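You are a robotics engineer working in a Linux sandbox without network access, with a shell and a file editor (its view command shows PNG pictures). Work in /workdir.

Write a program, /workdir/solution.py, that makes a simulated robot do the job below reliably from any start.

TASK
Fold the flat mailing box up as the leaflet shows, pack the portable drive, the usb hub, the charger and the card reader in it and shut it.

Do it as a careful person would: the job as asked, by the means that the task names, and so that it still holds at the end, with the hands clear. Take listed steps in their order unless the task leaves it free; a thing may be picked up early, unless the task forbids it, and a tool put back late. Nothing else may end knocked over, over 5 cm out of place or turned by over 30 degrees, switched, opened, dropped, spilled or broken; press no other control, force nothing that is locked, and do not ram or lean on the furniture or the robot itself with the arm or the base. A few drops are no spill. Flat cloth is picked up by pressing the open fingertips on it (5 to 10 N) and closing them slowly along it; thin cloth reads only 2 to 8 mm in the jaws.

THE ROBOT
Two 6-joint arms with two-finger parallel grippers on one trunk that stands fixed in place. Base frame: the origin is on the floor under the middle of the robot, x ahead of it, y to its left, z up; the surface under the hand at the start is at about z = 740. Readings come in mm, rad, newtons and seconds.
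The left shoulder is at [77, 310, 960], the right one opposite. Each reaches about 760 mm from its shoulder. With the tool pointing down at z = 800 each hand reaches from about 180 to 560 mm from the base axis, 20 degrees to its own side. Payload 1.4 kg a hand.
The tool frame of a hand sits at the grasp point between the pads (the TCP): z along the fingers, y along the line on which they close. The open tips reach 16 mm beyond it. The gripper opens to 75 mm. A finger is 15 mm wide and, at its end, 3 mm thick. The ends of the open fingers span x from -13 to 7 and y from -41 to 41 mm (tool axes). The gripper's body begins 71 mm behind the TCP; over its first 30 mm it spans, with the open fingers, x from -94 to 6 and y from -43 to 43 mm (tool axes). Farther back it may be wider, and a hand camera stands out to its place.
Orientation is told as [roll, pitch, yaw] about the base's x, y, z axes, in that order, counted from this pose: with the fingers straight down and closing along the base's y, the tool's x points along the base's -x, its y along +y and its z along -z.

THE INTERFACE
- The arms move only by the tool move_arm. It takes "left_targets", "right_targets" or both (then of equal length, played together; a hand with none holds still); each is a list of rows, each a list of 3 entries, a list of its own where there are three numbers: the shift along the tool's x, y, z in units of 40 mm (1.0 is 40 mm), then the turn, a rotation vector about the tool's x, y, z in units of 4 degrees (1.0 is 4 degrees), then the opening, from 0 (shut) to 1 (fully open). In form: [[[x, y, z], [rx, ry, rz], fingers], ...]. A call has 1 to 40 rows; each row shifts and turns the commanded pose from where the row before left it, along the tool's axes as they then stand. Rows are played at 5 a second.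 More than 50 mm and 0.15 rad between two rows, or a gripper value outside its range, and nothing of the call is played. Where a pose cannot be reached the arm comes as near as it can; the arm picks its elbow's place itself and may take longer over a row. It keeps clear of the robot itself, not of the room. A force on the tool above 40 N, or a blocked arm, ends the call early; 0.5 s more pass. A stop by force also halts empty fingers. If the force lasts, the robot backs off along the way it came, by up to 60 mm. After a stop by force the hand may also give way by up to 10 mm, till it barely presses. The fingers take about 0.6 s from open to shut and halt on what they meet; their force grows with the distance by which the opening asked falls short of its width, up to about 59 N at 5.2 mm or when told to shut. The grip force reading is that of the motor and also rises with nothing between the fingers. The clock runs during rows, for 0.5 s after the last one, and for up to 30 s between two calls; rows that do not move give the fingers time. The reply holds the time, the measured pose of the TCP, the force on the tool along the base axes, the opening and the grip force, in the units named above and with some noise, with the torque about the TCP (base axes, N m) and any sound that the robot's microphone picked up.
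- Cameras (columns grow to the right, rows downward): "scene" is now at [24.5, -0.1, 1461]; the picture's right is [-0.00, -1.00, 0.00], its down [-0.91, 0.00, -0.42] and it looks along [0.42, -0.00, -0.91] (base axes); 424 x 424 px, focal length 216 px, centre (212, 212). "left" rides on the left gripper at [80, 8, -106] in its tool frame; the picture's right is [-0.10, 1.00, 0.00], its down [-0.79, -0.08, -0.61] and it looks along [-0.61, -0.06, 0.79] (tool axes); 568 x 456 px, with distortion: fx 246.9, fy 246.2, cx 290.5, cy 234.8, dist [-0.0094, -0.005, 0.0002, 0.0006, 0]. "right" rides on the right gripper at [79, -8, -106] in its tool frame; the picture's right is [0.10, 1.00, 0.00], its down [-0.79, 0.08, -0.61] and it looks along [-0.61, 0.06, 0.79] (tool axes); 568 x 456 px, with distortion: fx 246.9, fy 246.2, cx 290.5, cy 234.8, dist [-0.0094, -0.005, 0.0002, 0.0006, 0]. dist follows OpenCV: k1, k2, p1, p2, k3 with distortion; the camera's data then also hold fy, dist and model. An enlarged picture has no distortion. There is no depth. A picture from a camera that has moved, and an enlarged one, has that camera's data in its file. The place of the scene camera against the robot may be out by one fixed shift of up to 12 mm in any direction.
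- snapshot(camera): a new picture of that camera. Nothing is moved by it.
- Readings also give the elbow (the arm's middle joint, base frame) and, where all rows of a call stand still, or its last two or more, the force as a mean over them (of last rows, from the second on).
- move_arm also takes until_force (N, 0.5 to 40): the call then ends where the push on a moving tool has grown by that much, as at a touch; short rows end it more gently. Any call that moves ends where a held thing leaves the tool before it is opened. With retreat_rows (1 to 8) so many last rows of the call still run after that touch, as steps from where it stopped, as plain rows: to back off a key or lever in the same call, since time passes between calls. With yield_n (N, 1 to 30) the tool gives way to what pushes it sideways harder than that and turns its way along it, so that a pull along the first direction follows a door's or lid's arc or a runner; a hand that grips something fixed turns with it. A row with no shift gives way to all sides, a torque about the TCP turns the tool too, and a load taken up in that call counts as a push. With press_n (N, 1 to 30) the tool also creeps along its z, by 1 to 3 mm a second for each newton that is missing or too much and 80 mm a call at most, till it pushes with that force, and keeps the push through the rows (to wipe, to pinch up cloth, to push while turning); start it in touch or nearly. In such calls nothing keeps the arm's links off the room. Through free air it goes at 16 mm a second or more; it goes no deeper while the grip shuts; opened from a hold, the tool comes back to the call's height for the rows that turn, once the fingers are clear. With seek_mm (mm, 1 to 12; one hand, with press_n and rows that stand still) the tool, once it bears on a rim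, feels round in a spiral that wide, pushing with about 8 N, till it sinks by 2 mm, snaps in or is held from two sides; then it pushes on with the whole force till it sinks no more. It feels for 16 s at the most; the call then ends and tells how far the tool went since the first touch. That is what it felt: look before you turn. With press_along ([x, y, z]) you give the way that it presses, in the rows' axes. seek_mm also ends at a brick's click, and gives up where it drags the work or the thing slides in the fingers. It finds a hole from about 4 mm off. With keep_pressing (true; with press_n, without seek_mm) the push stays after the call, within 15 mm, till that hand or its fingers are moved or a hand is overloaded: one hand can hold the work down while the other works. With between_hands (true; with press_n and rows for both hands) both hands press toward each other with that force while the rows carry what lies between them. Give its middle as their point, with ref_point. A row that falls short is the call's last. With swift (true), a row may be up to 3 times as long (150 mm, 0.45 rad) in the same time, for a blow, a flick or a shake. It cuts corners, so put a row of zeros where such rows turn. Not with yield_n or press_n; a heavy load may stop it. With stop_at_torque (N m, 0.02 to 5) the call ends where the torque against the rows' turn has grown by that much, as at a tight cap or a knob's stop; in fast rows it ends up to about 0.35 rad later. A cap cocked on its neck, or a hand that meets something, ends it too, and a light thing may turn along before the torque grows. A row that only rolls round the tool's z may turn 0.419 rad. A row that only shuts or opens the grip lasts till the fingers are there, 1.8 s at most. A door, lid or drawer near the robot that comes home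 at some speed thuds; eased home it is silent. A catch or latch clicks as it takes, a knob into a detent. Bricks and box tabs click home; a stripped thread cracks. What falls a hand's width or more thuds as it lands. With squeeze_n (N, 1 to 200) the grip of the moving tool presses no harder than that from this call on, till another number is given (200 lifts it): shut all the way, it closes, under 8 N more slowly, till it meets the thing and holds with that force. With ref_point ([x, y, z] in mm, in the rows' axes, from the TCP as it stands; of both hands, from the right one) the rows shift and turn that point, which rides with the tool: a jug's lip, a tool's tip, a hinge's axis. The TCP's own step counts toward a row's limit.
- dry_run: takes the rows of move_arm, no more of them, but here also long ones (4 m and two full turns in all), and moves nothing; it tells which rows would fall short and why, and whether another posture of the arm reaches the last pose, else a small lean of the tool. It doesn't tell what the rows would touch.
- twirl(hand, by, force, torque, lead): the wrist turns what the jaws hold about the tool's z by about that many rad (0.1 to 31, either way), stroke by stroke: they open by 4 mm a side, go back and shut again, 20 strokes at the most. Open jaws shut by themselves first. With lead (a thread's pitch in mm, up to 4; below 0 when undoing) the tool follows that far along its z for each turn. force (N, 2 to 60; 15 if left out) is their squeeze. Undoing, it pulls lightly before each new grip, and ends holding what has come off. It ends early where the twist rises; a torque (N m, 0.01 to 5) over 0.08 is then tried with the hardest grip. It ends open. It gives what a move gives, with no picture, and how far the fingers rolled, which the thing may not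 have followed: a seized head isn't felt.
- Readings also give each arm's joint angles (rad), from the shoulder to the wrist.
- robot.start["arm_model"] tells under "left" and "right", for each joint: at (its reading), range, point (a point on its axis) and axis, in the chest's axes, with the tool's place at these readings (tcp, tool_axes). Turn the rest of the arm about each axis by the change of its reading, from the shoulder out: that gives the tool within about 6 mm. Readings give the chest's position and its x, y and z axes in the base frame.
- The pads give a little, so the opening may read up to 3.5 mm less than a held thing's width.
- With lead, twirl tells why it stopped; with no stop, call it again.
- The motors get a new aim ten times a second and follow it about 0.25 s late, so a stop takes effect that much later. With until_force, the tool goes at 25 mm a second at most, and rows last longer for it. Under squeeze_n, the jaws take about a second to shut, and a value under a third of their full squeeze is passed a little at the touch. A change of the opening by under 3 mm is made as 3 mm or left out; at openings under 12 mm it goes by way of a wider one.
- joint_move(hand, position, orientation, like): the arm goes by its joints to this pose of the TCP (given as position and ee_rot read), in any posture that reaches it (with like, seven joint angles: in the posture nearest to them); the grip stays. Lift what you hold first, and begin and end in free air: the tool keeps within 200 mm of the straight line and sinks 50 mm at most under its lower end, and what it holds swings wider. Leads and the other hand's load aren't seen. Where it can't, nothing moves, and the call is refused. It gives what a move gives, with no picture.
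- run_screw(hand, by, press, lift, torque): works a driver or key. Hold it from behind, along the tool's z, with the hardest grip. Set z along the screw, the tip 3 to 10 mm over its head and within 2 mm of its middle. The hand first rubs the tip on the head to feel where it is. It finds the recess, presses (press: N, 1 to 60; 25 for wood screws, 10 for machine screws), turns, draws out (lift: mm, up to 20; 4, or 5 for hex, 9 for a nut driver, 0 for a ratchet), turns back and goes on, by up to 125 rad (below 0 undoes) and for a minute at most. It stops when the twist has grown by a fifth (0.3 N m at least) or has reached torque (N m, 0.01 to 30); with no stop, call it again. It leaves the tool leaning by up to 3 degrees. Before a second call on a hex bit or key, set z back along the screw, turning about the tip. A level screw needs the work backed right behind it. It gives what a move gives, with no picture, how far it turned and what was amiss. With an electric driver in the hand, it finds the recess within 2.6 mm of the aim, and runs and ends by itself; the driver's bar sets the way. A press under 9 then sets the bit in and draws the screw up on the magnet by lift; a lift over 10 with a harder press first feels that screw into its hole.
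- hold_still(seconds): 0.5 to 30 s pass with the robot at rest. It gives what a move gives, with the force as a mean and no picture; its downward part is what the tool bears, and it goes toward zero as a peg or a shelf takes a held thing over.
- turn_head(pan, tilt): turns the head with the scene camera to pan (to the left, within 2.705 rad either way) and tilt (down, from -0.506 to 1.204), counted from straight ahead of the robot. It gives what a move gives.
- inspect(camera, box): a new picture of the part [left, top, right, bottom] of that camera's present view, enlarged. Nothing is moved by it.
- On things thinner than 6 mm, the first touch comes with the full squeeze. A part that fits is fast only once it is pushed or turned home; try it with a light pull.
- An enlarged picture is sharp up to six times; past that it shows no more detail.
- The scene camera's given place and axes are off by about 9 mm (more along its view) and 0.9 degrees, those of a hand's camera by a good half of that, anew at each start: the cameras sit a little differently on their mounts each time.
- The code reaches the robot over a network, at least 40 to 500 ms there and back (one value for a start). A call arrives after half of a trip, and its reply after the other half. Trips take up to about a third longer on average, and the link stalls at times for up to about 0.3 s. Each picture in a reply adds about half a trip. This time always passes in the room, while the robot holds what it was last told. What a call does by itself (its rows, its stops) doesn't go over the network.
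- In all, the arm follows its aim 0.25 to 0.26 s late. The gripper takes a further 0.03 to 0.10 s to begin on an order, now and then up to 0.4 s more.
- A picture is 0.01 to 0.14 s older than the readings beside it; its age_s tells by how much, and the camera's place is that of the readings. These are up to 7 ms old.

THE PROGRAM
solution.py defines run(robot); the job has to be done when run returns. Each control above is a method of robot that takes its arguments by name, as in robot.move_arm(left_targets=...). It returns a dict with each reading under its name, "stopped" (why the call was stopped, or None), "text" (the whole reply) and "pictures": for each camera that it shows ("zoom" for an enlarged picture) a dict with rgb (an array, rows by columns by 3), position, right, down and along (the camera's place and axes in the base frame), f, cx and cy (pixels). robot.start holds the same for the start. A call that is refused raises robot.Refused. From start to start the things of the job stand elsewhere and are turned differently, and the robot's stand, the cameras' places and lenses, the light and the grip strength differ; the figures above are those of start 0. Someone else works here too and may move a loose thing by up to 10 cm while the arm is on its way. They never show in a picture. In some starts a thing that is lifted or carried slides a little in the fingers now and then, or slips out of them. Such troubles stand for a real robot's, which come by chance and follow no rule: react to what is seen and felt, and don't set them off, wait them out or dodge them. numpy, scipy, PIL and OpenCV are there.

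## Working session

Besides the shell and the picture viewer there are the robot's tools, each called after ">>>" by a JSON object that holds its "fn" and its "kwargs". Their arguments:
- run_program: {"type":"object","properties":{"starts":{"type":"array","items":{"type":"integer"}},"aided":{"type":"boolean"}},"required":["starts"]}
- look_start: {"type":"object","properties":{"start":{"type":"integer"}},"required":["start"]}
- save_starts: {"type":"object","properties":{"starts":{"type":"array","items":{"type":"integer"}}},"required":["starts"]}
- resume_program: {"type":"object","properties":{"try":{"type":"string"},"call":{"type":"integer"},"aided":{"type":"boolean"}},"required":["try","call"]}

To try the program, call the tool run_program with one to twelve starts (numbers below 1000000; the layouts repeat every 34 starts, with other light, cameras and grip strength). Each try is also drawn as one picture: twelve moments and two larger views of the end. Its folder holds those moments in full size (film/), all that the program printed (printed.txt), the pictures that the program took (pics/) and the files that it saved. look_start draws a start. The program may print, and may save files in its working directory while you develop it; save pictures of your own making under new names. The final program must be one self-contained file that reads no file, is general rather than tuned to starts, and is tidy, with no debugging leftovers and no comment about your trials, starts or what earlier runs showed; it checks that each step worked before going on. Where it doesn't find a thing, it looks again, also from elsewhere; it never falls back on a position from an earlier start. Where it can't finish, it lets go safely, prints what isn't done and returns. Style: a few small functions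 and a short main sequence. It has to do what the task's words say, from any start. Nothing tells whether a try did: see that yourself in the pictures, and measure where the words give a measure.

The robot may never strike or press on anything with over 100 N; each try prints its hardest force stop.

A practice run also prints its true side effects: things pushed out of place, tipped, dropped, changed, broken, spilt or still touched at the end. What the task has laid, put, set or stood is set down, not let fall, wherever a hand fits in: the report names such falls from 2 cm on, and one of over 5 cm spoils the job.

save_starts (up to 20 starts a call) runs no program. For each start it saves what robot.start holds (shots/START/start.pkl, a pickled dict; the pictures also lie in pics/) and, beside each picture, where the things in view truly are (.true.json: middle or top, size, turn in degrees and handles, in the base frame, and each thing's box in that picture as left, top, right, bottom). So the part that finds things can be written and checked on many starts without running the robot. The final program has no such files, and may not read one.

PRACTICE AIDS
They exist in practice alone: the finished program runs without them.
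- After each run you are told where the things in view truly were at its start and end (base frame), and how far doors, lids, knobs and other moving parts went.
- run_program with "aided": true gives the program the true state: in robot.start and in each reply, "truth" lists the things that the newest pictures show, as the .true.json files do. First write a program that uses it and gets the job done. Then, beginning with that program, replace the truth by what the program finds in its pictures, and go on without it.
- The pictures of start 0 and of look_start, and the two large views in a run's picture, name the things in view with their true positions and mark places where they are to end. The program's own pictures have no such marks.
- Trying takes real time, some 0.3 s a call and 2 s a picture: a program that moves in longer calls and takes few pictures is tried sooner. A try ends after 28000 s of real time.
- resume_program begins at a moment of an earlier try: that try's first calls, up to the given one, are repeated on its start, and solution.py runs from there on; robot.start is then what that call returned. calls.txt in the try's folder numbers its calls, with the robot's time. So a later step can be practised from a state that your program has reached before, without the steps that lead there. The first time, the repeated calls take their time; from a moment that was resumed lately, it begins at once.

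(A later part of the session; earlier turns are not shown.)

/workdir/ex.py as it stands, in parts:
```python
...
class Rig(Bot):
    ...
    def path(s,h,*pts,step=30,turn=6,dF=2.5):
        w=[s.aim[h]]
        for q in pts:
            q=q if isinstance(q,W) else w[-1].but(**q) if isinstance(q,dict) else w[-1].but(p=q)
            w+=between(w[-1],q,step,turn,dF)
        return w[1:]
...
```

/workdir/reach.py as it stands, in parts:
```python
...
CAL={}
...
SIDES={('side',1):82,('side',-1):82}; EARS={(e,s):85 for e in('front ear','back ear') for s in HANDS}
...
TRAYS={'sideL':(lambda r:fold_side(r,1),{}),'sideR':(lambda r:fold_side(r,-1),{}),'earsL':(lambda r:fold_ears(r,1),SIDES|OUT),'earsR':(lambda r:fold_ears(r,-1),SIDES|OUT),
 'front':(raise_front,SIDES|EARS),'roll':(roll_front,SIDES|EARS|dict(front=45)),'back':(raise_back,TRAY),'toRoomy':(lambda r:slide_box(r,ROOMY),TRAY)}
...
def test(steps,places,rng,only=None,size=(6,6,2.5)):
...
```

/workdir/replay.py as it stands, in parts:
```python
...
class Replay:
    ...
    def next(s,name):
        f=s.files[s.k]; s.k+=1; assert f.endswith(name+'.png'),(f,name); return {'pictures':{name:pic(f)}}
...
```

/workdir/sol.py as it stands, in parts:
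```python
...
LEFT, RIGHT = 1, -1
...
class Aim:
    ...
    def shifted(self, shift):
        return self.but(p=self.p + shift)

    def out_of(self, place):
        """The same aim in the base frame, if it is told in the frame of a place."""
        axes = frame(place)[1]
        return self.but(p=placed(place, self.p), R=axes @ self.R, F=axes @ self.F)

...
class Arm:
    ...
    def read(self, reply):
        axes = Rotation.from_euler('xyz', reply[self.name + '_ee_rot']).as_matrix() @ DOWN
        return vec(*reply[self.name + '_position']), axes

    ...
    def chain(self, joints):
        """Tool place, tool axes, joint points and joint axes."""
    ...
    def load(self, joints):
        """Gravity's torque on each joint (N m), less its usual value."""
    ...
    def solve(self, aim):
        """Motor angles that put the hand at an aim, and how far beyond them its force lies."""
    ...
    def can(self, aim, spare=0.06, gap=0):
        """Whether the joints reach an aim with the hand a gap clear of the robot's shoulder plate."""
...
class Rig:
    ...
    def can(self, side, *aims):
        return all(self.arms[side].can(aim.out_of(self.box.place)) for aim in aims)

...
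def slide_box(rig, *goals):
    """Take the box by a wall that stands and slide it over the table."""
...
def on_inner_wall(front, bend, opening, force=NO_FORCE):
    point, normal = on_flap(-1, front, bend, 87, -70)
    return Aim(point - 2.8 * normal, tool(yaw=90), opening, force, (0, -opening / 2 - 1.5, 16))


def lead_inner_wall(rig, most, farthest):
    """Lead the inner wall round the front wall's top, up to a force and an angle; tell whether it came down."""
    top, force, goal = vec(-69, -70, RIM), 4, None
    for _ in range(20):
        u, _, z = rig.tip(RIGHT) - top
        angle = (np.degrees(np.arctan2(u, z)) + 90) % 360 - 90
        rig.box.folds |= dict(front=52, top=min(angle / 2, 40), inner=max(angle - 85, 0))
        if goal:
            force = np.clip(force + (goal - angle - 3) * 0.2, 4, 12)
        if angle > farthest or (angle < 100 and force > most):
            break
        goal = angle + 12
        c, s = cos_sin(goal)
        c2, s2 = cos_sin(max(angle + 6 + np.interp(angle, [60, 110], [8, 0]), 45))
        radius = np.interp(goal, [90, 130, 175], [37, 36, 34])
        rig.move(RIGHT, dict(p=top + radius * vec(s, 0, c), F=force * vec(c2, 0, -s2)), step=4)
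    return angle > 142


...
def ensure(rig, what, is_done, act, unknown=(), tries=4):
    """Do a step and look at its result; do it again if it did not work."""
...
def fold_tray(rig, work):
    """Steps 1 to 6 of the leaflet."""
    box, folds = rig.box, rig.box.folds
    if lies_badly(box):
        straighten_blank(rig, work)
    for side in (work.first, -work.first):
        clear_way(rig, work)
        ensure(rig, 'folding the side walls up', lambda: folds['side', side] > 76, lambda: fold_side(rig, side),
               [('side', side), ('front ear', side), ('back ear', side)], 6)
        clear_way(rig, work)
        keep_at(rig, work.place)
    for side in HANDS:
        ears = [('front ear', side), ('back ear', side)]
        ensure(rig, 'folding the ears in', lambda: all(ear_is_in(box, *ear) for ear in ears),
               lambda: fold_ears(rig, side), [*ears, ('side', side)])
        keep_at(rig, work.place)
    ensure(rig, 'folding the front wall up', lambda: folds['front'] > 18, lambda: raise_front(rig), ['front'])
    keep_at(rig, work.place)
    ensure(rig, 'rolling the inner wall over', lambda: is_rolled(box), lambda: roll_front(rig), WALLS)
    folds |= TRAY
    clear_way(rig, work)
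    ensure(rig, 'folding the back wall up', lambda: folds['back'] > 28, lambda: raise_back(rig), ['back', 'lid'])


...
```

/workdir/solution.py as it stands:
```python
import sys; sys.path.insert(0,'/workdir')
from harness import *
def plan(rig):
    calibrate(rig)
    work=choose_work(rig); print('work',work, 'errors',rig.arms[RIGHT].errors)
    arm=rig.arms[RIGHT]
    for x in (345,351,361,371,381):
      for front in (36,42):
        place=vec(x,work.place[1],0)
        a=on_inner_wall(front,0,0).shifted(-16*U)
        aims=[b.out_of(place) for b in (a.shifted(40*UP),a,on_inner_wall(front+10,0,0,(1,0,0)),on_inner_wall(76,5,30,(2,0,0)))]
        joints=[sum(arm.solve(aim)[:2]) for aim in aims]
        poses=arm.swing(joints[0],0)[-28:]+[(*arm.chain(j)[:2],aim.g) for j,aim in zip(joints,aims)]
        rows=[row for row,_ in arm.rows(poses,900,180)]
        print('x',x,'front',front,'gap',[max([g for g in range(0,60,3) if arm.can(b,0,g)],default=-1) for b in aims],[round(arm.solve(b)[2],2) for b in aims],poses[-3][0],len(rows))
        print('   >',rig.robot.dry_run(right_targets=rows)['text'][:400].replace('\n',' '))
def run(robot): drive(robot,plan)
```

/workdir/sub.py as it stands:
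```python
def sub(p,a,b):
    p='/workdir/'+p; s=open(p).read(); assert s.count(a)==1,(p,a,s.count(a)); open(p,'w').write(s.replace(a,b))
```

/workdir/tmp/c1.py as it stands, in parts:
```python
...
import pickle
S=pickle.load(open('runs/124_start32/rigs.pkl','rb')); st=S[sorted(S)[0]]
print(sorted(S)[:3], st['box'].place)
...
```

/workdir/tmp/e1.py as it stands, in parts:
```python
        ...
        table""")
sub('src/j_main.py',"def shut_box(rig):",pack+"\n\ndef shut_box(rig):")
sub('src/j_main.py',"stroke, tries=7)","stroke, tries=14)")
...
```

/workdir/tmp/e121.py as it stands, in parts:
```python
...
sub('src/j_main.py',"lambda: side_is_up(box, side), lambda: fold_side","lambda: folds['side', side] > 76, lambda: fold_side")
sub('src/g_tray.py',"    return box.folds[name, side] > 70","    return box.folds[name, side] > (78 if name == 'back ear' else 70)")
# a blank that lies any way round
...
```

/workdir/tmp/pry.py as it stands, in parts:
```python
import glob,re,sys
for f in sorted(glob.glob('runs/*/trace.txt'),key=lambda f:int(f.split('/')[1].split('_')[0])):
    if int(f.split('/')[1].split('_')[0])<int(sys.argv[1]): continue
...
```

>>> {"fn": "run_program", "kwargs": {"starts": [28], "aided": true}}

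```text
start 28: the program ran to its end; ended at 236 s after 156 calls; force stops 0; side effects: none; picture: runs/126_start28/film.png
truly, at the start (base frame, mm): flat mailing box middle [342.0, -7.0, 741.0], turned -78.0 degrees; portable drive middle [421.0, 187.0, 748.0], turned 73.0 degrees; flat mailing box inside top [344.0, -7.0, 743.0], turned -78.0 degrees; usb hub middle [549.0, 253.0, 749.0], turned -116.0 degrees; charger middle [248.0, -264.0, 750.0], turned 171.0 degrees; card reader middle [447.0, -208.0, 748.0], turned 118.0 degrees; flat mailing box right side middle [368.0, -129.0, 741.0], turned to 0.0 degrees (shut 90.0, open 0.0); flat mailing box right front ear middle [273.0, -149.0, 741.0], turned to -0.0 degrees (shut 90.0, open 0.0); flat mailing box right back ear middle [460.0, -109.0, 741.0], turned to 0.0 degrees (shut 90.0, open 0.0); flat mailing box left side middle [316.0, 114.0, 741.0], turned to 0.0 degrees (shut 90.0, open 0.0); flat mailing box front wall middle [250.0, -27.0, 741.0], turned to -0.0 degrees (shut 90.0, open 0.0); flat mailing box left front ear middle [221.0, 94.0, 741.0], turned to -0.0 degrees (shut 90.0, open 0.0); flat mailing box wall top middle [224.0, -33.0, 741.0], turned to -0.0 degrees (shut 90.0, open 0.0); flat mailing box left back ear middle [407.0, 134.0, 741.0], turned to 0.0 degrees (shut 90.0, open 0.0); flat mailing box inner wall middle [200.0, -38.0, 741.0], turned to -0.0 degrees (shut 90.0, open 0.0); flat mailing box back wall middle [434.0, 13.0, 741.0], turned to -0.0 degrees (shut 90.0, open 0.0)
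truly, at the end (base frame, mm): flat mailing box middle [342.0, -7.0, 741.0], turned -78.0 degrees; portable drive middle [421.0, 187.0, 748.0], turned 73.0 degrees; flat mailing box inside top [344.0, -7.0, 743.0], turned -78.0 degrees; usb hub middle [549.0, 253.0, 749.0], turned -116.0 degrees; charger middle [248.0, -264.0, 750.0], turned 171.0 degrees; card reader middle [447.0, -208.0, 748.0], turned 118.0 degrees; air bulb middle [245.0, 435.0, 784.0], turned -90.0 degrees; key brush middle [245.0, 495.0, 781.0], turned -90.0 degrees; lens pen middle [245.0, 555.0, 773.0], turned -90.0 degrees; purple cloth middle [446.0, 346.0, 760.0], its own corners [[392.0, 272.0, 742.0], [460.0, 319.0, 741.0], [571.0, 341.0, 741.0], [341.0, 427.0, 741.0]], 31% lying open; flat mailing box right front ear middle [273.0, -149.0, 741.0], turned to -0.0 degrees (shut 90.0, open 0.0); kit tray middle [426.0, 590.0, 753.0], turned -90.0 degrees; flat mailing box right side middle [368.0, -129.0, 741.0], turned to 0.0 degrees (shut 90.0, open 0.0); flat mailing box left side middle [316.0, 114.0, 741.0], turned to 0.0 degrees (shut 90.0, open 0.0); flat mailing box left front ear middle [221.0, 94.0, 741.0], turned to -0.0 degrees (shut 90.0, open 0.0); flat mailing box left back ear middle [407.0, 134.0, 741.0], turned to 0.0 degrees (shut 90.0, open 0.0)
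truly, parts that move: flat mailing box right side turns from 90 (shut) to 0 (open) degrees: 0 at the start, 0 to 0 on the way, 0 at the end; flat mailing box right front ear turns from 90 (shut) to 0 (open) degrees: -0 at the start, -0 to -0 on the way, -0 at the end; flat mailing box right back ear turns from 90 (shut) to 0 (open) degrees: 0 at the start, 0 to 0 on the way, 0 at the end; flat mailing box left side turns from 90 (shut) to 0 (open) degrees: 0 at the start, 0 to 0 on the way, 0 at the end; flat mailing box front wall turns from 90 (shut) to 0 (open) degrees: -0 at the start, -0 to -0 on the way, -0 at the end; flat mailing box left front ear turns from 90 (shut) to 0 (open) degrees: -0 at the start, -0 to -0 on the way, -0 at the end; flat mailing box wall top turns from 90 (shut) to 0 (open) degrees: -0 at the start, -0 to -0 on the way, -0 at the end; flat mailing box left back ear turns from 90 (shut) to 0 (open) degrees: 0 at the start, 0 to 0 on the way, 0 at the end
ther posture of the arm reaches the last pose)
x 351 front 36 gap [6, 0, 27, 45] [np.float64(0.81), np.float64(0.86), np.float64(0.91), np.float64(0.8)] [178.9 -55.8 807.6] 24
   > right hand would fall short: row 19, 20, 22 (row 19: the arm would meet the robot's body; short by 12.0 mm and 0.052 rad; another posture of the arm reaches the last pose)
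x 351 front 42 gap [12, 6, 36, 45] [np.float64(0.78), np.float64(0.88), np.float64(0.88), np.float64(0.8)] [184.9 -56.1 814.8] 24
   > right hand would fall short: row 19, 20, 22 (row 19: the arm would meet the robot's body; short by 4.0 mm and 0.017 rad; another posture of the arm reaches the last pose)
x 361 front 36 gap [15, 9, 36, 54] [np.float64(0.81), np.float64(0.87), np.float64(0.91), np.float64(0.8)] [189.6 -56.2 807.5] 24
   > right hand would fall short: row 20, 22 (row 20: the arm would meet the robot's body; short by 22.0 mm and 0.087 rad; another posture of the arm reaches the last pose)
x 361 front 42 gap [21, 15, 42, 54] [np.float64(0.78), np.float64(0.89), np.float64(0.88), np.float64(0.8)] [195.6 -56.5 814.7] 24
   > right hand would fall short: row 20, 22 (row 20: the arm would meet the robot's body; short by 15.0 mm and 0.052 rad; another posture of the arm reaches the last pose)
x 371 front 36 gap [24, 18, 45, 57] [np.float64(0.8), np.float64(0.89), np.float64(0.9), np.float64(0.79)] [200.2 -56.6 807.3] 23
   > right hand would fall short: row 19, 21 (row 19: the arm would meet the robot's body; short by 10.0 mm and 0.052 rad; another posture of the arm reaches the last pose)
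x 371 front 42 gap [30, 24, 51, 57] [np.float64(0.77), np.float64(0.91), np.float64(0.87), np.float64(0.79)] [206.2 -56.9 814.5] 23
   > right hand would fall short: row 21 (row 21: the arm would meet the robot's body; short by 36.0 mm and 0.0 rad; another posture of the arm reaches the last pose)
x 381 front 36 gap [33, 27, 45, 57] [np.float64(0.8), np.float64(0.91), np.float64(0.89), np.float64(0.78)] [210.8 -57.  807.2] 23
   > right hand would fall short: row 21 (row 21: the arm would meet the robot's body; short by 29.0 mm and 0.0 rad; another posture of the arm reaches the last pose)
x 381 front 42 gap [39, 33, 51, 57] [np.float64(0.77), np.float64(0.92), np.float64(0.86), np.float64(0.78)] [216.8 -57.3 814.4] 23
   > right hand would fall short: row 21 (row 21: the arm would meet the robot's body; short by 8.0 mm and 0.0 rad; another posture of the arm reaches the last pose)
end t=226 calls=156 real=294 cpu=11
```

```bash
cd /workdir; head -c 2500 runs/126_start28/trace.txt; echo; python3 - <<'EOF'
import pickle,glob
for f in sorted(glob.glob('shots/*/start.pkl'),key=lambda f:int(f.split('/')[1])):
    s=pickle.load(open(f,'rb')); print(f.split('/')[1],s['chest position'],end='; ')
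EOF
echo; grep -h -B3 -m1 "roll_inner_wall" runs/12[23]_start*/trace.txt | cut -c1-200 | head -40; grep -h -o "work Work.*" runs/1[12]*/trace.txt | head -20
```

```text
2 park:726 @342,-7,12 dri:421,187,8,y73 hub:549,253,9,y-116 cha:248,-264,10,y171 rea:447,-208,8,y118 
4 t5 LOOK q0.68 [338.2 -15.5  13.1] true-[ 3.8  8.5 -1.1]  0.1s
5 t5 LOOK q0.75 [338.2 -15.5  13. ] true-[ 3.8  8.5 -1. ]  0.1s
73 t110 LOOK q0.75 [338.2 -15.5  13. ] true-[ 3.8  8.5 -1. ]  0.1s
141 t226 LOOK q0.75 [338.2 -15.5  13. ] true-[ 3.8  8.5 -1. ]  0.1s
143 HOVER portable drive q0.62 [415. 194. 165.] d[ 1.  -1.  -3.8] err[-1  2  1]
144 HOVER usb hub q0.61 [542.5 263.  158.2] d[-0.5  0.  -1.5] err[-1  5  3]
145 HOVER charger q0.33 [ 248.5 -260.    84.8] d[ 0.   0.  -5.2] err[ 6 -1  3]
146 HOVER card reader q0.64 [ 446.5 -200.    27.8] d[0.5 1.5 0.8] err[ 5  3 -1]
work Work(place=array([351.,   0.,   0.]), first=1, pivot=0) errors [ 0.6  1.4  0.2  4.2 -0.8 -0.4 21.9  7.8  9.8  0.6 -1.7  0.3  3.5 -2.3  7.1 -0.3 -0.  -0.1  0.   0.   0.   0.7  1.3  0.5]
x 345 front 36 gap [3, -1, 21, 42] [np.float64(0.81), np.float64(0.85), np.float64(0.91), np.float64(0.81)] [172.5 -55.6 807.7] 24
   > right hand would fall short: row 19, 20, 22 (row 19: the arm would meet the robot's body; short by 19.0 mm and 0.087 rad; another posture of the arm reaches the last pose)
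x 345 front 42 gap [9, 0, 30, 42] [np.float64(0.78), np.float64(0.87), np.float64(0.89), np.float64(0.81)] [178.5 -55.9 814.9] 24
   > right hand would fall short: row 19, 20, 22 (row 19: the arm would meet the robot's body; short by 11.0 mm and 0.052 rad; another posture of the arm reaches the last pose)
x 351 front 36 gap [6, 0, 27, 45] [np.float64(0.81), np.float64(0.86), np.float64(0.91), np.float64(0.8)] [178.9 -55.8 807.6] 24
   > right hand would fall short: row 19, 20, 22 (row 19: the arm would meet the robot's body; short by 12.0 mm and 0.052 rad; another posture of the arm reaches the last pose)
x 351 front 42 gap [12, 6, 36, 45] [np.float64(0.78), np.float64(0.88), np.float64(0.88), np.float64(0.8)] [184.9 -56.1 814.8] 24
   > right hand would fall short: row 19, 20, 22 (row 19: the arm would meet the robot's body; short by 4.0 mm and 0.017 rad; another posture of the arm reaches the last pose)
x 361 front 36 gap [15, 9, 36, 54] [np.float64(0.81), np.float64(0.87), np.float64(0.91), np.float64(0.8)] [189.6 -56.2 807.5] 24
   > right hand would fall short: row 20, 22 (row 20: the arm would meet the robot's body; short by 22.0 mm and 0.087 rad; another posture of the arm reaches the last pose)
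x 361 front 42 gap [21, 15, 42, 54] [np.float64(0.78), np.float64(0.89), np.float64(0.88), np.float6
0 [-0.0, 0.1, 960.1]; 1 [0.1, 0.0, 960.1]; 2 [-0.1, 0.1, 960.0]; 3 [0.1, 0.0, 960.0]; 4 [-0.1, 0.0, 960.1]; 5 [0.1, -0.1, 959.9]; 6 [0.2, 0.1, 960.1]; 7 [0.1, -0.2, 959.8]; 8 [0.1, 0.0, 960.0]; 9 [-0.1, 0.0, 960.0]; 10 [-0.0, 0.1, 960.0]; 11 [-0.0, -0.0, 960.0]; 12 [-0.1, 0.1, 960.0]; 13 [0.2, 0.1, 959.9]; 14 [0.0, 0.1, 960.1]; 15 [-0.2, -0.1, 959.9]; 16 [0.2, 0.1, 960.0]; 17 [-0.0, 0.0, 960.1]; 18 [-0.1, -0.3, 960.0]; 19 [-0.1, -0.0, 960.1]; 20 [0.2, -0.1, 960.1]; 21 [-0.1, 0.1, 960.0]; 22 [0.1, -0.0, 960.1]; 23 [-0.1, 0.1, 960.1]; 24 [0.0, 0.0, 960.0]; 25 [-0.0, 0.0, 960.1]; 26 [-0.1, 0.1, 959.9]; 27 [-0.1, 0.1, 960.0]; 28 [-0.1, -0.1, 959.9]; 29 [-0.0, 0.0, 960.0]; 30 [0.1, -0.1, 960.0]; 31 [-0.1, 0.1, 960.0]; 32 [-0.0, -0.0, 960.1]; 33 [0.1, 0.1, 960.2]; 34 [0.1, -0.1, 960.1]; 43 [-0.1, 0.0, 960.1]; 45 [0.1, 0.0, 959.9]; 
421 hold_down:1005 l[41 12 10] lag[1 0 1] F[0 1 0]  
422 hold_down:1006 l[40 15 -2] lag[2 -3 5] F[-1 0 26]  
424 come_down:1022 r[-157 -71 53] lag[1 1 3] F[1 0 2]  
425 roll_inner_wall:1300 r[-134 -71 67] lag[4 1 -1] F[-3 -1 3] FW=49 
--
450 hold_down:1005 l[43 15 10] lag[-1 -3 2] F[-1 0 1]  
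451 hold_down:1006 l[40 18 -2] lag[2 -6 5] F[0 1 24]  
453 come_down:1022 r[-157 -71 55] lag[3 1 2] F[0 1 0]  
454 roll_inner_wall:1300 r[-134 -71 69] lag[6 1 -1] F[-3 0 3] FW=50 
--
628 hold_down:1005 l[42 12 12] lag[0 0 0] F[-3 2 0]  
629 hold_down:1006 l[38 19 -5] lag[4 -7 8] F[0 -1 25]  
631 come_down:1022 r[-155 -72 58] lag[2 2 1] F[0 1 2]  
632 roll_inner_wall:1300 r[-132 -71 71] lag[6 1 -2] F[-3 0 3] FW=50 
work Work(place=array([371.,   0.,   0.]), first=1, pivot=0) [ 426.3   27.2 -188.1]
work Work(place=array([391., -50.,   0.]), first=-1, pivot=90) [479.5 -93.4 -68.1]
work Work(place=array([351.,  25.,   0.]), first=-1, pivot=0)
work Work(place=array([351.,  25.,   0.]), first=1, pivot=0)
work Work(place=array([371.,   0.,   0.]), first=1, pivot=0)
work Work(place=array([371., -75.,   0.]), first=-1, pivot=0)
work Work(place=array([351.,   0.,   0.]), first=1, pivot=0) errors [ 0.6  1.4  0.2  4.2 -0.8 -0.4 21.9  7.8  9.8  0.6 -1.7  0.3  3.5 -2.3  7.1 -0.3 -0.  -0.1  0.   0.   0.   0.7  1.3  0.5]
```

```bash
cd /workdir; cat > tmp/c2.py <<'EOF'
import sys; sys.path.insert(0,'/workdir')
from sol import *
import pickle,glob,re
np.set_printoptions(precision=1,suppress=True,linewidth=200)
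for f in sorted(glob.glob('runs/*/trace.txt')):
    if int(f.split('/')[1][:3])<95: continue
    L=open(f).read().split('\n')
    try: S=pickle.load(open(f.replace('trace.txt','rigs.pkl'),'rb'))
    except Exception: continue
    i=next((i for i,l in enumerate(L) if 'roll_inner_wall' in l),None)
    if i is None: continue
    look=next((l for l in L[i::-1] if ' LOOK ' in l),None)
    if not look: continue
    t=float(re.search(r' t(\d+) ',look).group(1)); st=S[min(S,key=lambda k:abs(k-t))]
    box=st['box']; arm=st['arms'][RIGHT]
    a=on_inner_wall(min(box.folds['front'],62),0,0).shifted(-16*U).out_of(box.place)
    j=sum(arm.solve(a)[:2]); p,ax=arm.chain(j)[:2]
    print(f.split('/')[1],box.place,round(box.folds['front']),'cmd',p,'zaxis',np.round(ax[:,2]*57),'j',np.round(j*57),'|',L[i-1][:70],L[i-1][100:200])
EOF
python3 tmp/c2.py 2>&1 | tail -40; grep -h -o "row [0-9]*: the arm would meet[^)]*)" runs/*/trace.txt | wc -l; grep -n -B2 -A8 "^SHOULDER_PLATE" src/b_arm.py | head -5; cat coll.py | head -30
```

```text
095_start1 [380.   22.8  -2.8] 42 cmd [228.5 -45.8 813.6] zaxis [ -3.  -3. -57.] j [ 59.  29. 108.  46.   1.  29.] | 267 come_down:976 r[-154 -70 55] lag[0 0 2] F[0 0 0]   
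095_start2 [368.8 -86.8  -0.1] 42 cmd [ 212.8 -147.2  815.1] zaxis [  1.   2. -57.] j [ 52.   7. 137.  33.   1.  39.] | 319 come_down:976 r[-155 -72 56] lag[1 2 2] F[0 -1 0]   
095_start3 [356.    3.    1.1] 42 cmd [195.3 -50.  813.4] zaxis [  3.   4. -57.] j [ 66.  18. 123.  33.  -1.  26.] | 275 come_down:976 r[-156 -71 55] lag[2 1 2] F[1 0 1]   
095_start7 [374.  -85.8   1.2] 43 cmd [ 217.6 -147.6  815.9] zaxis [  2.   3. -57.] j [ 51.   5. 138.  32.   0.  41.] | 309 come_down:976 r[-157 -72 55] lag[4 2 4] F[-1 -1 0]   
098_start12 [349.8 -23.2  -0.6] 42 cmd [194.4 -89.  815.4] zaxis [ -2.   1. -57.] j [ 61.  16. 126.  38.   3.  31.] | 309 come_down:980 r[-156 -72 57] lag[2 2 0] F[0 0 1]   
098_start9 [392.   18.8  -0.7] 42 cmd [231.3 -47.4 814.3] zaxis [  1.   1. -57.] j [ 59.  25. 113.  40.  -0.  26.] | 295 come_down:980 r[-156 -70 57] lag[2 0 1] F[0 -1 1]   
100_start10 [ 349.8 -102.5    0.7] 42 cmd [ 192.  -165.7  814.9] zaxis [  1.   1. -57.] j [ 53.   2. 143.  33.   0.  35.] | 534 come_down:998 r[-156 -70 57] lag[2 0 1] F[0 1 1]   
100_start12 [349.8 -25.    0. ] 42 cmd [195.2 -92.5 815.4] zaxis [ -2.   1. -57.] j [ 60.  15. 127.  38.   3.  32.] | 401 come_down:998 r[-157 -72 56] lag[3 2 1] F[0 0 0]   
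100_start14 [393.5 -56.    0.5] 34 cmd [ 232.1 -124.5  804.2] zaxis [ -1.   0. -57.] j [ 52.  16. 129.  34.   1.  42.] | 419 come_down:998 r[-161 -70 44] lag[0 0 4] F[-1 0 1]   
101_start10 [ 353.2 -105.2    1. ] 42 cmd [ 195.9 -169.8  814.4] zaxis [  1.   1. -57.] j [ 52.   2. 143.  33.   0.  36.] | 501 come_down:1005 r[-156 -70 56] lag[2 0 2] F[1 0 1]   
101_start13 [388.  -55.5   0.3] 40 cmd [ 232.6 -137.1  810.9] zaxis [ -3.  -2. -57.] j [ 50.  16. 128.  39.   0.  41.] | 337 come_down:1005 r[-158 -71 53] lag[2 1 2] F[1 -1 0]   
101_start15 [352.8 -27.5   0.6] 42 cmd [ 200.6 -106.3  814.5] zaxis [ -4.  -2. -57.] j [ 58.  17. 125.  41.   2.  31.] | 335 come_down:1005 r[-155 -71 54] lag[0 1 3] F[0 1 1]   
101_start17 [391.2  21.5   0.5] 42 cmd [233.5 -44.6 814.1] zaxis [  1.   1. -57.] j [ 60.  25. 113.  40.  -0.  29.] | 306 come_down:1005 r[-156 -73 56] lag[1 3 2] F[1 0 1]   
102_start18 [391.2  23.    0.1] 42 cmd [230.9 -39.4 816.9] zaxis [  1.   3. -57.] j [ 60.  24. 114.  38.   1.  28.] | 340 come_down:1005 r[-154 -71 56] lag[1 1 2] F[-1 1 1]   
102_start19 [350.  -32.2   1.1] 42 cmd [ 200.9 -107.2  812.9] zaxis [ -3.  -2. -57.] j [ 58.  16. 127.  39.   2.  34.] | 360 come_down:1005 r[-155 -70 55] lag[0 0 2] F[0 0 0]   
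102_start4 [371.2 -50.8  -0.2] 42 cmd [ 220.3 -108.5  817.5] zaxis [  3.   1. -57.] j [ 57.  12. 130.  34.  -2.  37.] | 359 come_down:1005 r[-156 -70 55] lag[3 0 3] F[0 0 0]   
102_start6 [353.2 -79.5   0.7] 42 cmd [ 199.  -147.8  815.7] zaxis [  2.   1. -57.] j [ 55.   5. 139.  33.  -1.  35.] | 304 come_down:1005 r[-156 -71 55] lag[2 1 2] F[0 0 1]   
104_start11 [388.    0.   -0.5] 42 cmd [223.9 -57.7 816.3] zaxis [  2.   4. -57.] j [ 59.  19. 120.  35.   0.  27.] | 17 come_down:1005 r[-152 -75 56] lag[-3 5 2] F[0 0 1]   
105_start11 [388.    0.2  -0.6] 42 cmd [223.9 -57.5 816.3] zaxis [  2.   4. -57.] j [ 59.  19. 120.  35.   0.  27.] | 17 come_down:1005 r[-152 -75 56] lag[-3 5 2] F[0 0 1]   
108_start14 [388.5 -54.2   0.7] 32 cmd [ 225.2 -123.2  800.4] zaxis [ -1.   0. -57.] j [ 53.  16. 131.  33.   1.  41.] | 329 come_down:1005 r[-166 -71 45] lag[3 1 -1] F[0 -1 0]   
108_start34 [354.1 -28.2  -0.9] 40 cmd [ 192.6 -109.1  810.7] zaxis [ -0.  -0. -57.] j [ 60.  14. 131.  35.  -0.  29.] | 364 come_down:1005 r[-159 -70 52] lag[2 0 3] F[-1 0 0]   
108_start45 [388.   -5.8  -0.7] 42 cmd [223.8 -61.  816.1] zaxis [  2.   4. -57.] j [ 59.  19. 121.  34.   0.  27.] | 329 come_down:1005 r[-156 -68 56] lag[1 -2 1] F[0 0 1]   
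110_start14 [391.8 -57.    0.1] 32 cmd [ 228.5 -124.4  801.3] zaxis [ -1.  -0. -57.] j [ 52.  16. 130.  34.   1.  41.] | 313 come_down:1005 r[-164 -71 45] lag[1 1 0] F[0 0 1]   
110_start39 [394.2 -57.    1.7] 42 cmd [ 246.1 -135.   815.8] zaxis [ -4.  -4. -57.] j [ 48.  19. 123.  43.   1.  43.] | 301 come_down:1005 r[-155 -70 55] lag[1 0 3] F[1 0 1]   
110_start52 [388.8  21.2   0.8] 41 cmd [227.2 -40.5 815.1] zaxis [  1.   3. -57.] j [ 60.  23. 115.  37.   1.  27.] | 323 come_down:1005 r[-158 -72 54] lag[3 2 2] F[0 0 1]   
115_start35 [380.9  22.8  -3. ] 42 cmd [229.8 -45.1 814.2] zaxis [ -3.  -3. -57.] j [ 59.  29. 107.  47.   2.  29.] | 281 come_down:1005 r[-155 -68 55] lag[1 -2 2] F[0 0 -1]   
115_start36 [370.  -82.5   0.3] 42 cmd [ 214.6 -143.7  815.2] zaxis [  1.   2. -57.] j [ 52.   7. 136.  33.   1.  39.] | 326 come_down:1005 r[-158 -71 56] lag[4 1 2] F[0 0 1]   
115_start38 [371.2 -54.    1.4] 42 cmd [ 219.3 -111.4  817.2] zaxis [  3.   1. -57.] j [ 57.  12. 131.  34.  -2.  37.] | 362 come_down:1005 r[-157 -70 57] lag[3 0 0] F[0 0 1]   
115_start40 [348.  -77.   -0.2] 42 cmd [ 194.1 -142.1  816.7] zaxis [  2.   1. -57.] j [ 57.   5. 139.  34.  -1.  33.] | 304 come_down:1005 r[-155 -71 55] lag[1 1 2] F[0 0 0]   
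115_start41 [368.2 -80.2   1.3] 43 cmd [ 213.6 -144.   816.3] zaxis [  2.   3. -57.] j [ 52.   5. 138.  32.   1.  40.] | 332 come_down:1005 r[-155 -72 61] lag[2 2 -2] F[0 0 1]   
115_start43 [388.5  15.   -0.6] 42 cmd [228.  -50.6 814.2] zaxis [  1.   1. -57.] j [ 59.  24. 114.  39.  -0.  26.] | 324 come_down:1005 r[-156 -69 59] lag[2 -1 -2] F[1 0 1]   
115_start44 [ 354.8 -111.2    0.8] 42 cmd [ 199.5 -178.9  815.1] zaxis [  1.   1. -57.] j [ 49.   1. 144.  33.  -0.  39.] | 561 come_down:1005 r[-156 -69 57] lag[1 -1 1] F[0 0 0]   
123_start23 [351.5  23.5   0.6] 40 cmd [197.2 -45.8 813.1] zaxis [ -1.   0. -57.] j [ 65.  23. 116.  40.   1.  27.] | 424 come_down:1022 r[-157 -71 53] lag[1 1 3] F[1 0 2]   
123_start25 [351.5  22.8   0.6] 42 cmd [191.2 -37.3 815.4] zaxis [ -1.   4. -57.] j [ 65.  21. 118.  37.   2.  25.] | 453 come_down:1022 r[-157 -71 55] lag[3 1 2] F[0 1 0]   
123_start33 [373.2 -74.8  -0.3] 43 cmd [ 221.9 -142.2  812.4] zaxis [ -2.   0. -57.] j [ 51.  11. 133.  36.   1.  42.] | 631 come_down:1022 r[-155 -72 58] lag[2 2 1] F[0 1 2]   
88
8-         ((0, 0, -74), U, 0), ((0, 0, 0), UP, 0))
9-WRIST = vec(-44, 0, -166.3)
10:SHOULDER_PLATE = (163, 843)
11-# Likely size of an arm's errors: joint zeros, base shift and turn, camera shift and turn, sag.
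12-ERROR_SIZE = np.r_[2, 2, 2, 6, 6, 6, 30, 30, 30, 1, 1, 1, 5, 5, 6, 0.8, 0.8, 0.8,
from cal import *
def chain(a,b,r,n): return [(*(A(*a)+(A(*b)-A(*a))*k),r) for k in np.linspace(0,1,n)]
HAND=np.array(chain((-44,0,-166),(-44,0,-105),36,4)+chain((-20,-25,-86),(-20,25,-86),24,3)+chain((-72,-25,-86),(-72,25,-86),24,3)+chain((0,0,-150),(70,0,-115),13,5)+[(82,0,-108,26)]+chain((0,0,10),(-30,0,-55),10,4))
def balls(h,a):
    p,R,pts,ax=fk(h,a,True)
    return np.r_[np.c_[p+HAND[:,:3]@R.T,HAND[:,3]],chain(pts[2],pts[3],42,8),chain(pts[3],pts[4],48,3)]
def gap(al,ar,who=False):
    L,R=balls('left',al),balls('right',ar); D=np.linalg.norm(L[:,None,:3]-R[:,:3],axis=2)-L[:,None,3]-R[:,3]
    return (D.min(),np.unravel_index(D.argmin(),D.shape)) if who else D.min()
if __name__=='__main__':
    import sys
    for run in sys.argv[1:]:
        log,ml=pickle.load(open(f'runs/{run}_start0/log.pkl','rb')); cur={}; out=[]
        for h in SIGN:
            if log: cur[h]=ik(h,*readpose(log[0]['read'],h))[0]
        for h,ac,am,F,T in ml:
            cur[h]=am
            if len(cur)==2: g,w=gap(cur['left'],cur['right'],True); out.append(f'{g:.0f}({w[0]},{w[1]})')
        print(run,' '.join(out))
```

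```bash
cd /workdir; sed -i 's/    print(f.split(.\/.)\[1\],box.place.*/    print(f.split("\/")[1],box.place,"cmd",p,"gap",max(g for g in range(0,60) if arm.can(a,0,g)))/' tmp/c2.py; python3 tmp/c2.py | sort -t' ' -k1,1 | awk '$NF<25'; sed -n 30,60p reach.py; cat tmp/r2.py
```

```text
095_start3 [356.    3.    1.1] cmd [195.3 -50.  813.4] gap 11
098_start12 [349.8 -23.2  -0.6] cmd [194.4 -89.  815.4] gap 15
100_start10 [ 349.8 -102.5    0.7] cmd [ 192.  -165.7  814.9] gap 12
100_start12 [349.8 -25.    0. ] cmd [195.2 -92.5 815.4] gap 15
101_start10 [ 353.2 -105.2    1. ] cmd [ 195.9 -169.8  814.4] gap 16
101_start15 [352.8 -27.5   0.6] cmd [ 200.6 -106.3  814.5] gap 23
102_start19 [350.  -32.2   1.1] cmd [ 200.9 -107.2  812.9] gap 18
102_start6 [353.2 -79.5   0.7] cmd [ 199.  -147.8  815.7] gap 17
108_start34 [354.1 -28.2  -0.9] cmd [ 192.6 -109.1  810.7] gap 12
115_start40 [348.  -77.   -0.2] cmd [ 194.1 -142.1  816.7] gap 13
115_start44 [ 354.8 -111.2    0.8] cmd [ 199.5 -178.9  815.1] gap 17
123_start23 [351.5  23.5   0.6] cmd [197.2 -45.8 813.1] gap 15
123_start25 [351.5  22.8   0.6] cmd [191.2 -37.3 815.4] gap 12
def test(steps,places,rng,only=None,size=(6,6,2.5)):
    for w in places:
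        bad={}
        for cal in CAL:
            for n,(act,folds) in steps.items():
                if only and n not in only: continue
                try: act(make(cal,vec(*w)+rng.uniform(-1,1,3)*size,folds))
                except Trouble as e: bad.setdefault((n,[f'{f.name}:{f.lineno}' for f in traceback.extract_tb(e.__traceback__)][1:4][-2]),[]).append(cal[5:])
        print(vec(*w),{k:','.join(v) for k,v in bad.items()},flush=True)
if __name__=='__main__':
    print(list(CAL)); rng=np.random.default_rng(0); only=sys.argv[1:]
    test(TRAYS,[(351,-100,0),(351,25,0),(371,-75,0),(391,-50,0),(391,25,0)],rng,only)
    test(LIDS,[ROOMY],rng,only); test(ENDS,[TURNED],rng,only)
import sys; sys.path.insert(0,'/workdir')
import os; os.chdir('/workdir')
from reach import *
TU=[(380,y,-90) for y in (100,120)]
test(ENDS,TU,np.random.default_rng(0))
for y in (100,120): test({'turn':(lambda r:slide_box(r,TURNING,vec(380,y,-90)),TRAY)},[ROOMY],np.random.default_rng(0))
```

```bash
cd /workdir; cat > tmp/e4.py <<'EOF'
from sub import sub
sub('src/g_tray.py',"""def lead_inner_wall(rig, most, farthest):""","""def has_room_to_roll(rig):
    \"\"\"Whether the right hand fits between the robot's body and the front panels.\"\"\"
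    aim = on_inner_wall(rig.box.folds['front'], 0, 0).shifted(-16 * U)
    return rig.arms[RIGHT].can(aim.out_of(rig.box.place), gap=12)


def lead_inner_wall(rig, most, farthest):""")
sub('src/j_main.py',"""    ensure(rig, 'rolling the inner wall over',""","""    ensure(rig, 'making room for the hand', lambda: has_room_to_roll(rig), lambda: slide_box(rig, box.place + 16 * U))
    ensure(rig, 'rolling the inner wall over',""")
EOF
PYTHONPATH=/workdir python3 tmp/e4.py; ./build.sh; awk 'length>120' sol.py; cat > tmp/r3.py <<'EOF'
import sys; sys.path.insert(0,'/workdir')
import os; os.chdir('/workdir')
from reach import *
for k in list(CAL)[:-10]: del CAL[k]
T=dict(TRAYS); T['out']=(lambda r:slide_box(r,r.box.place+16*U),SIDES|EARS|dict(front=42))
test(T,[(365,-102,0),(365,-78,0),(365,25,0)],np.random.default_rng(0),['roll','back','out','toRoomy'])
EOF
timeout 250 python3 tmp/r3.py; for s in 30 61; do echo $s; cat runs/125_start$s/printed.txt; done
```

```text
1984 sol.py
[ 365. -102.    0.] {}
[365. -78.   0.] {}
[365.  25.   0.] {}
30
folding the tuck flap: stopped in row 5 (left hand): the arm was blocked (hand on something outside); the commanded pose is now the measured one
The box is folded, packed and shut.
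61
The box is folded, packed and shut.
```

View /workdir/runs/125_start66/film.png

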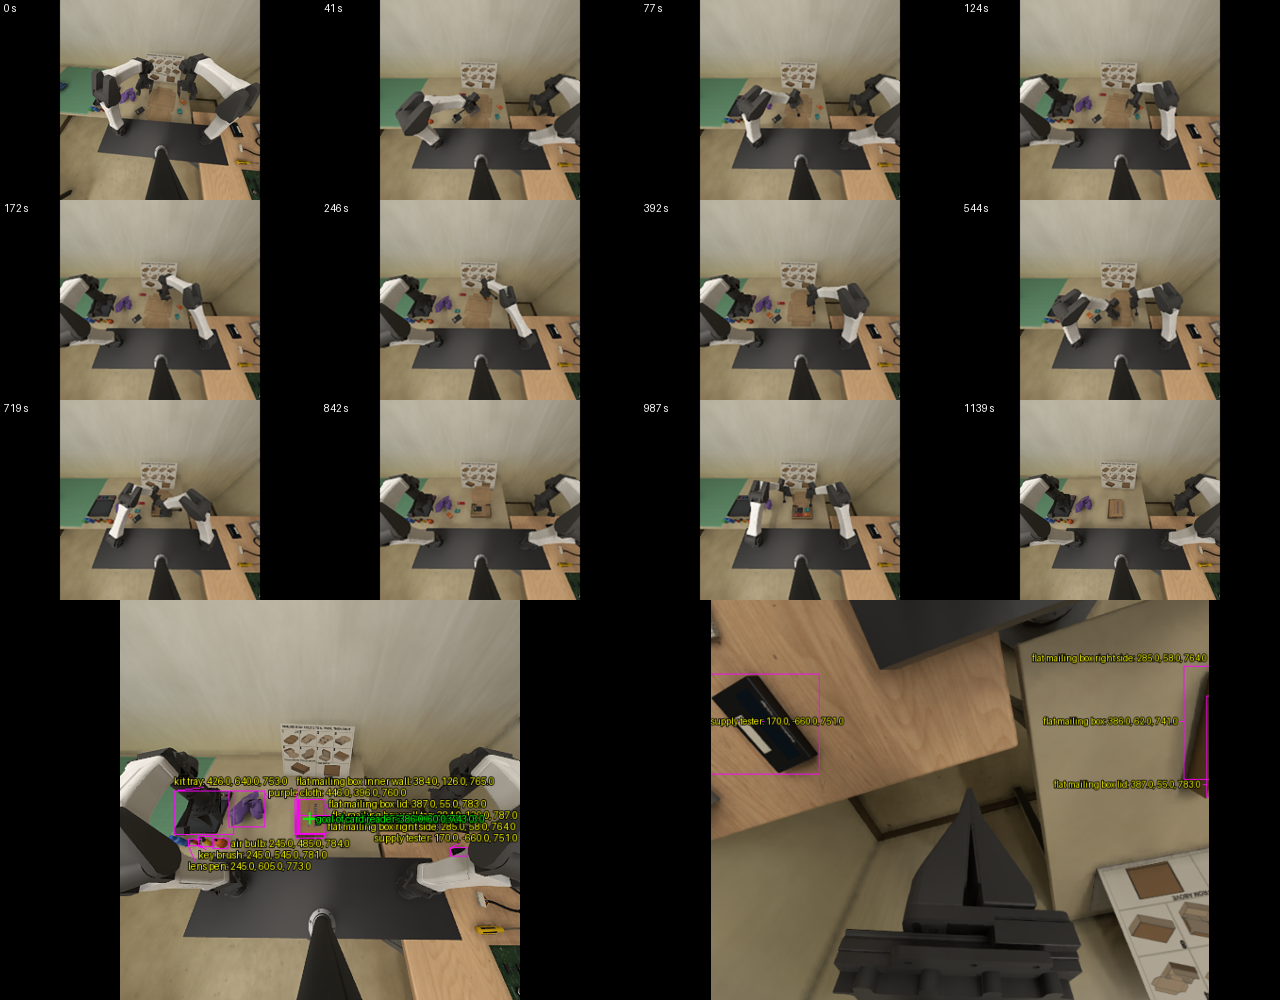

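```bash
cd /workdir; cp sol.py solution.py; cp sol.py tmp/versions/v127.py
```

```text
(no output)
```

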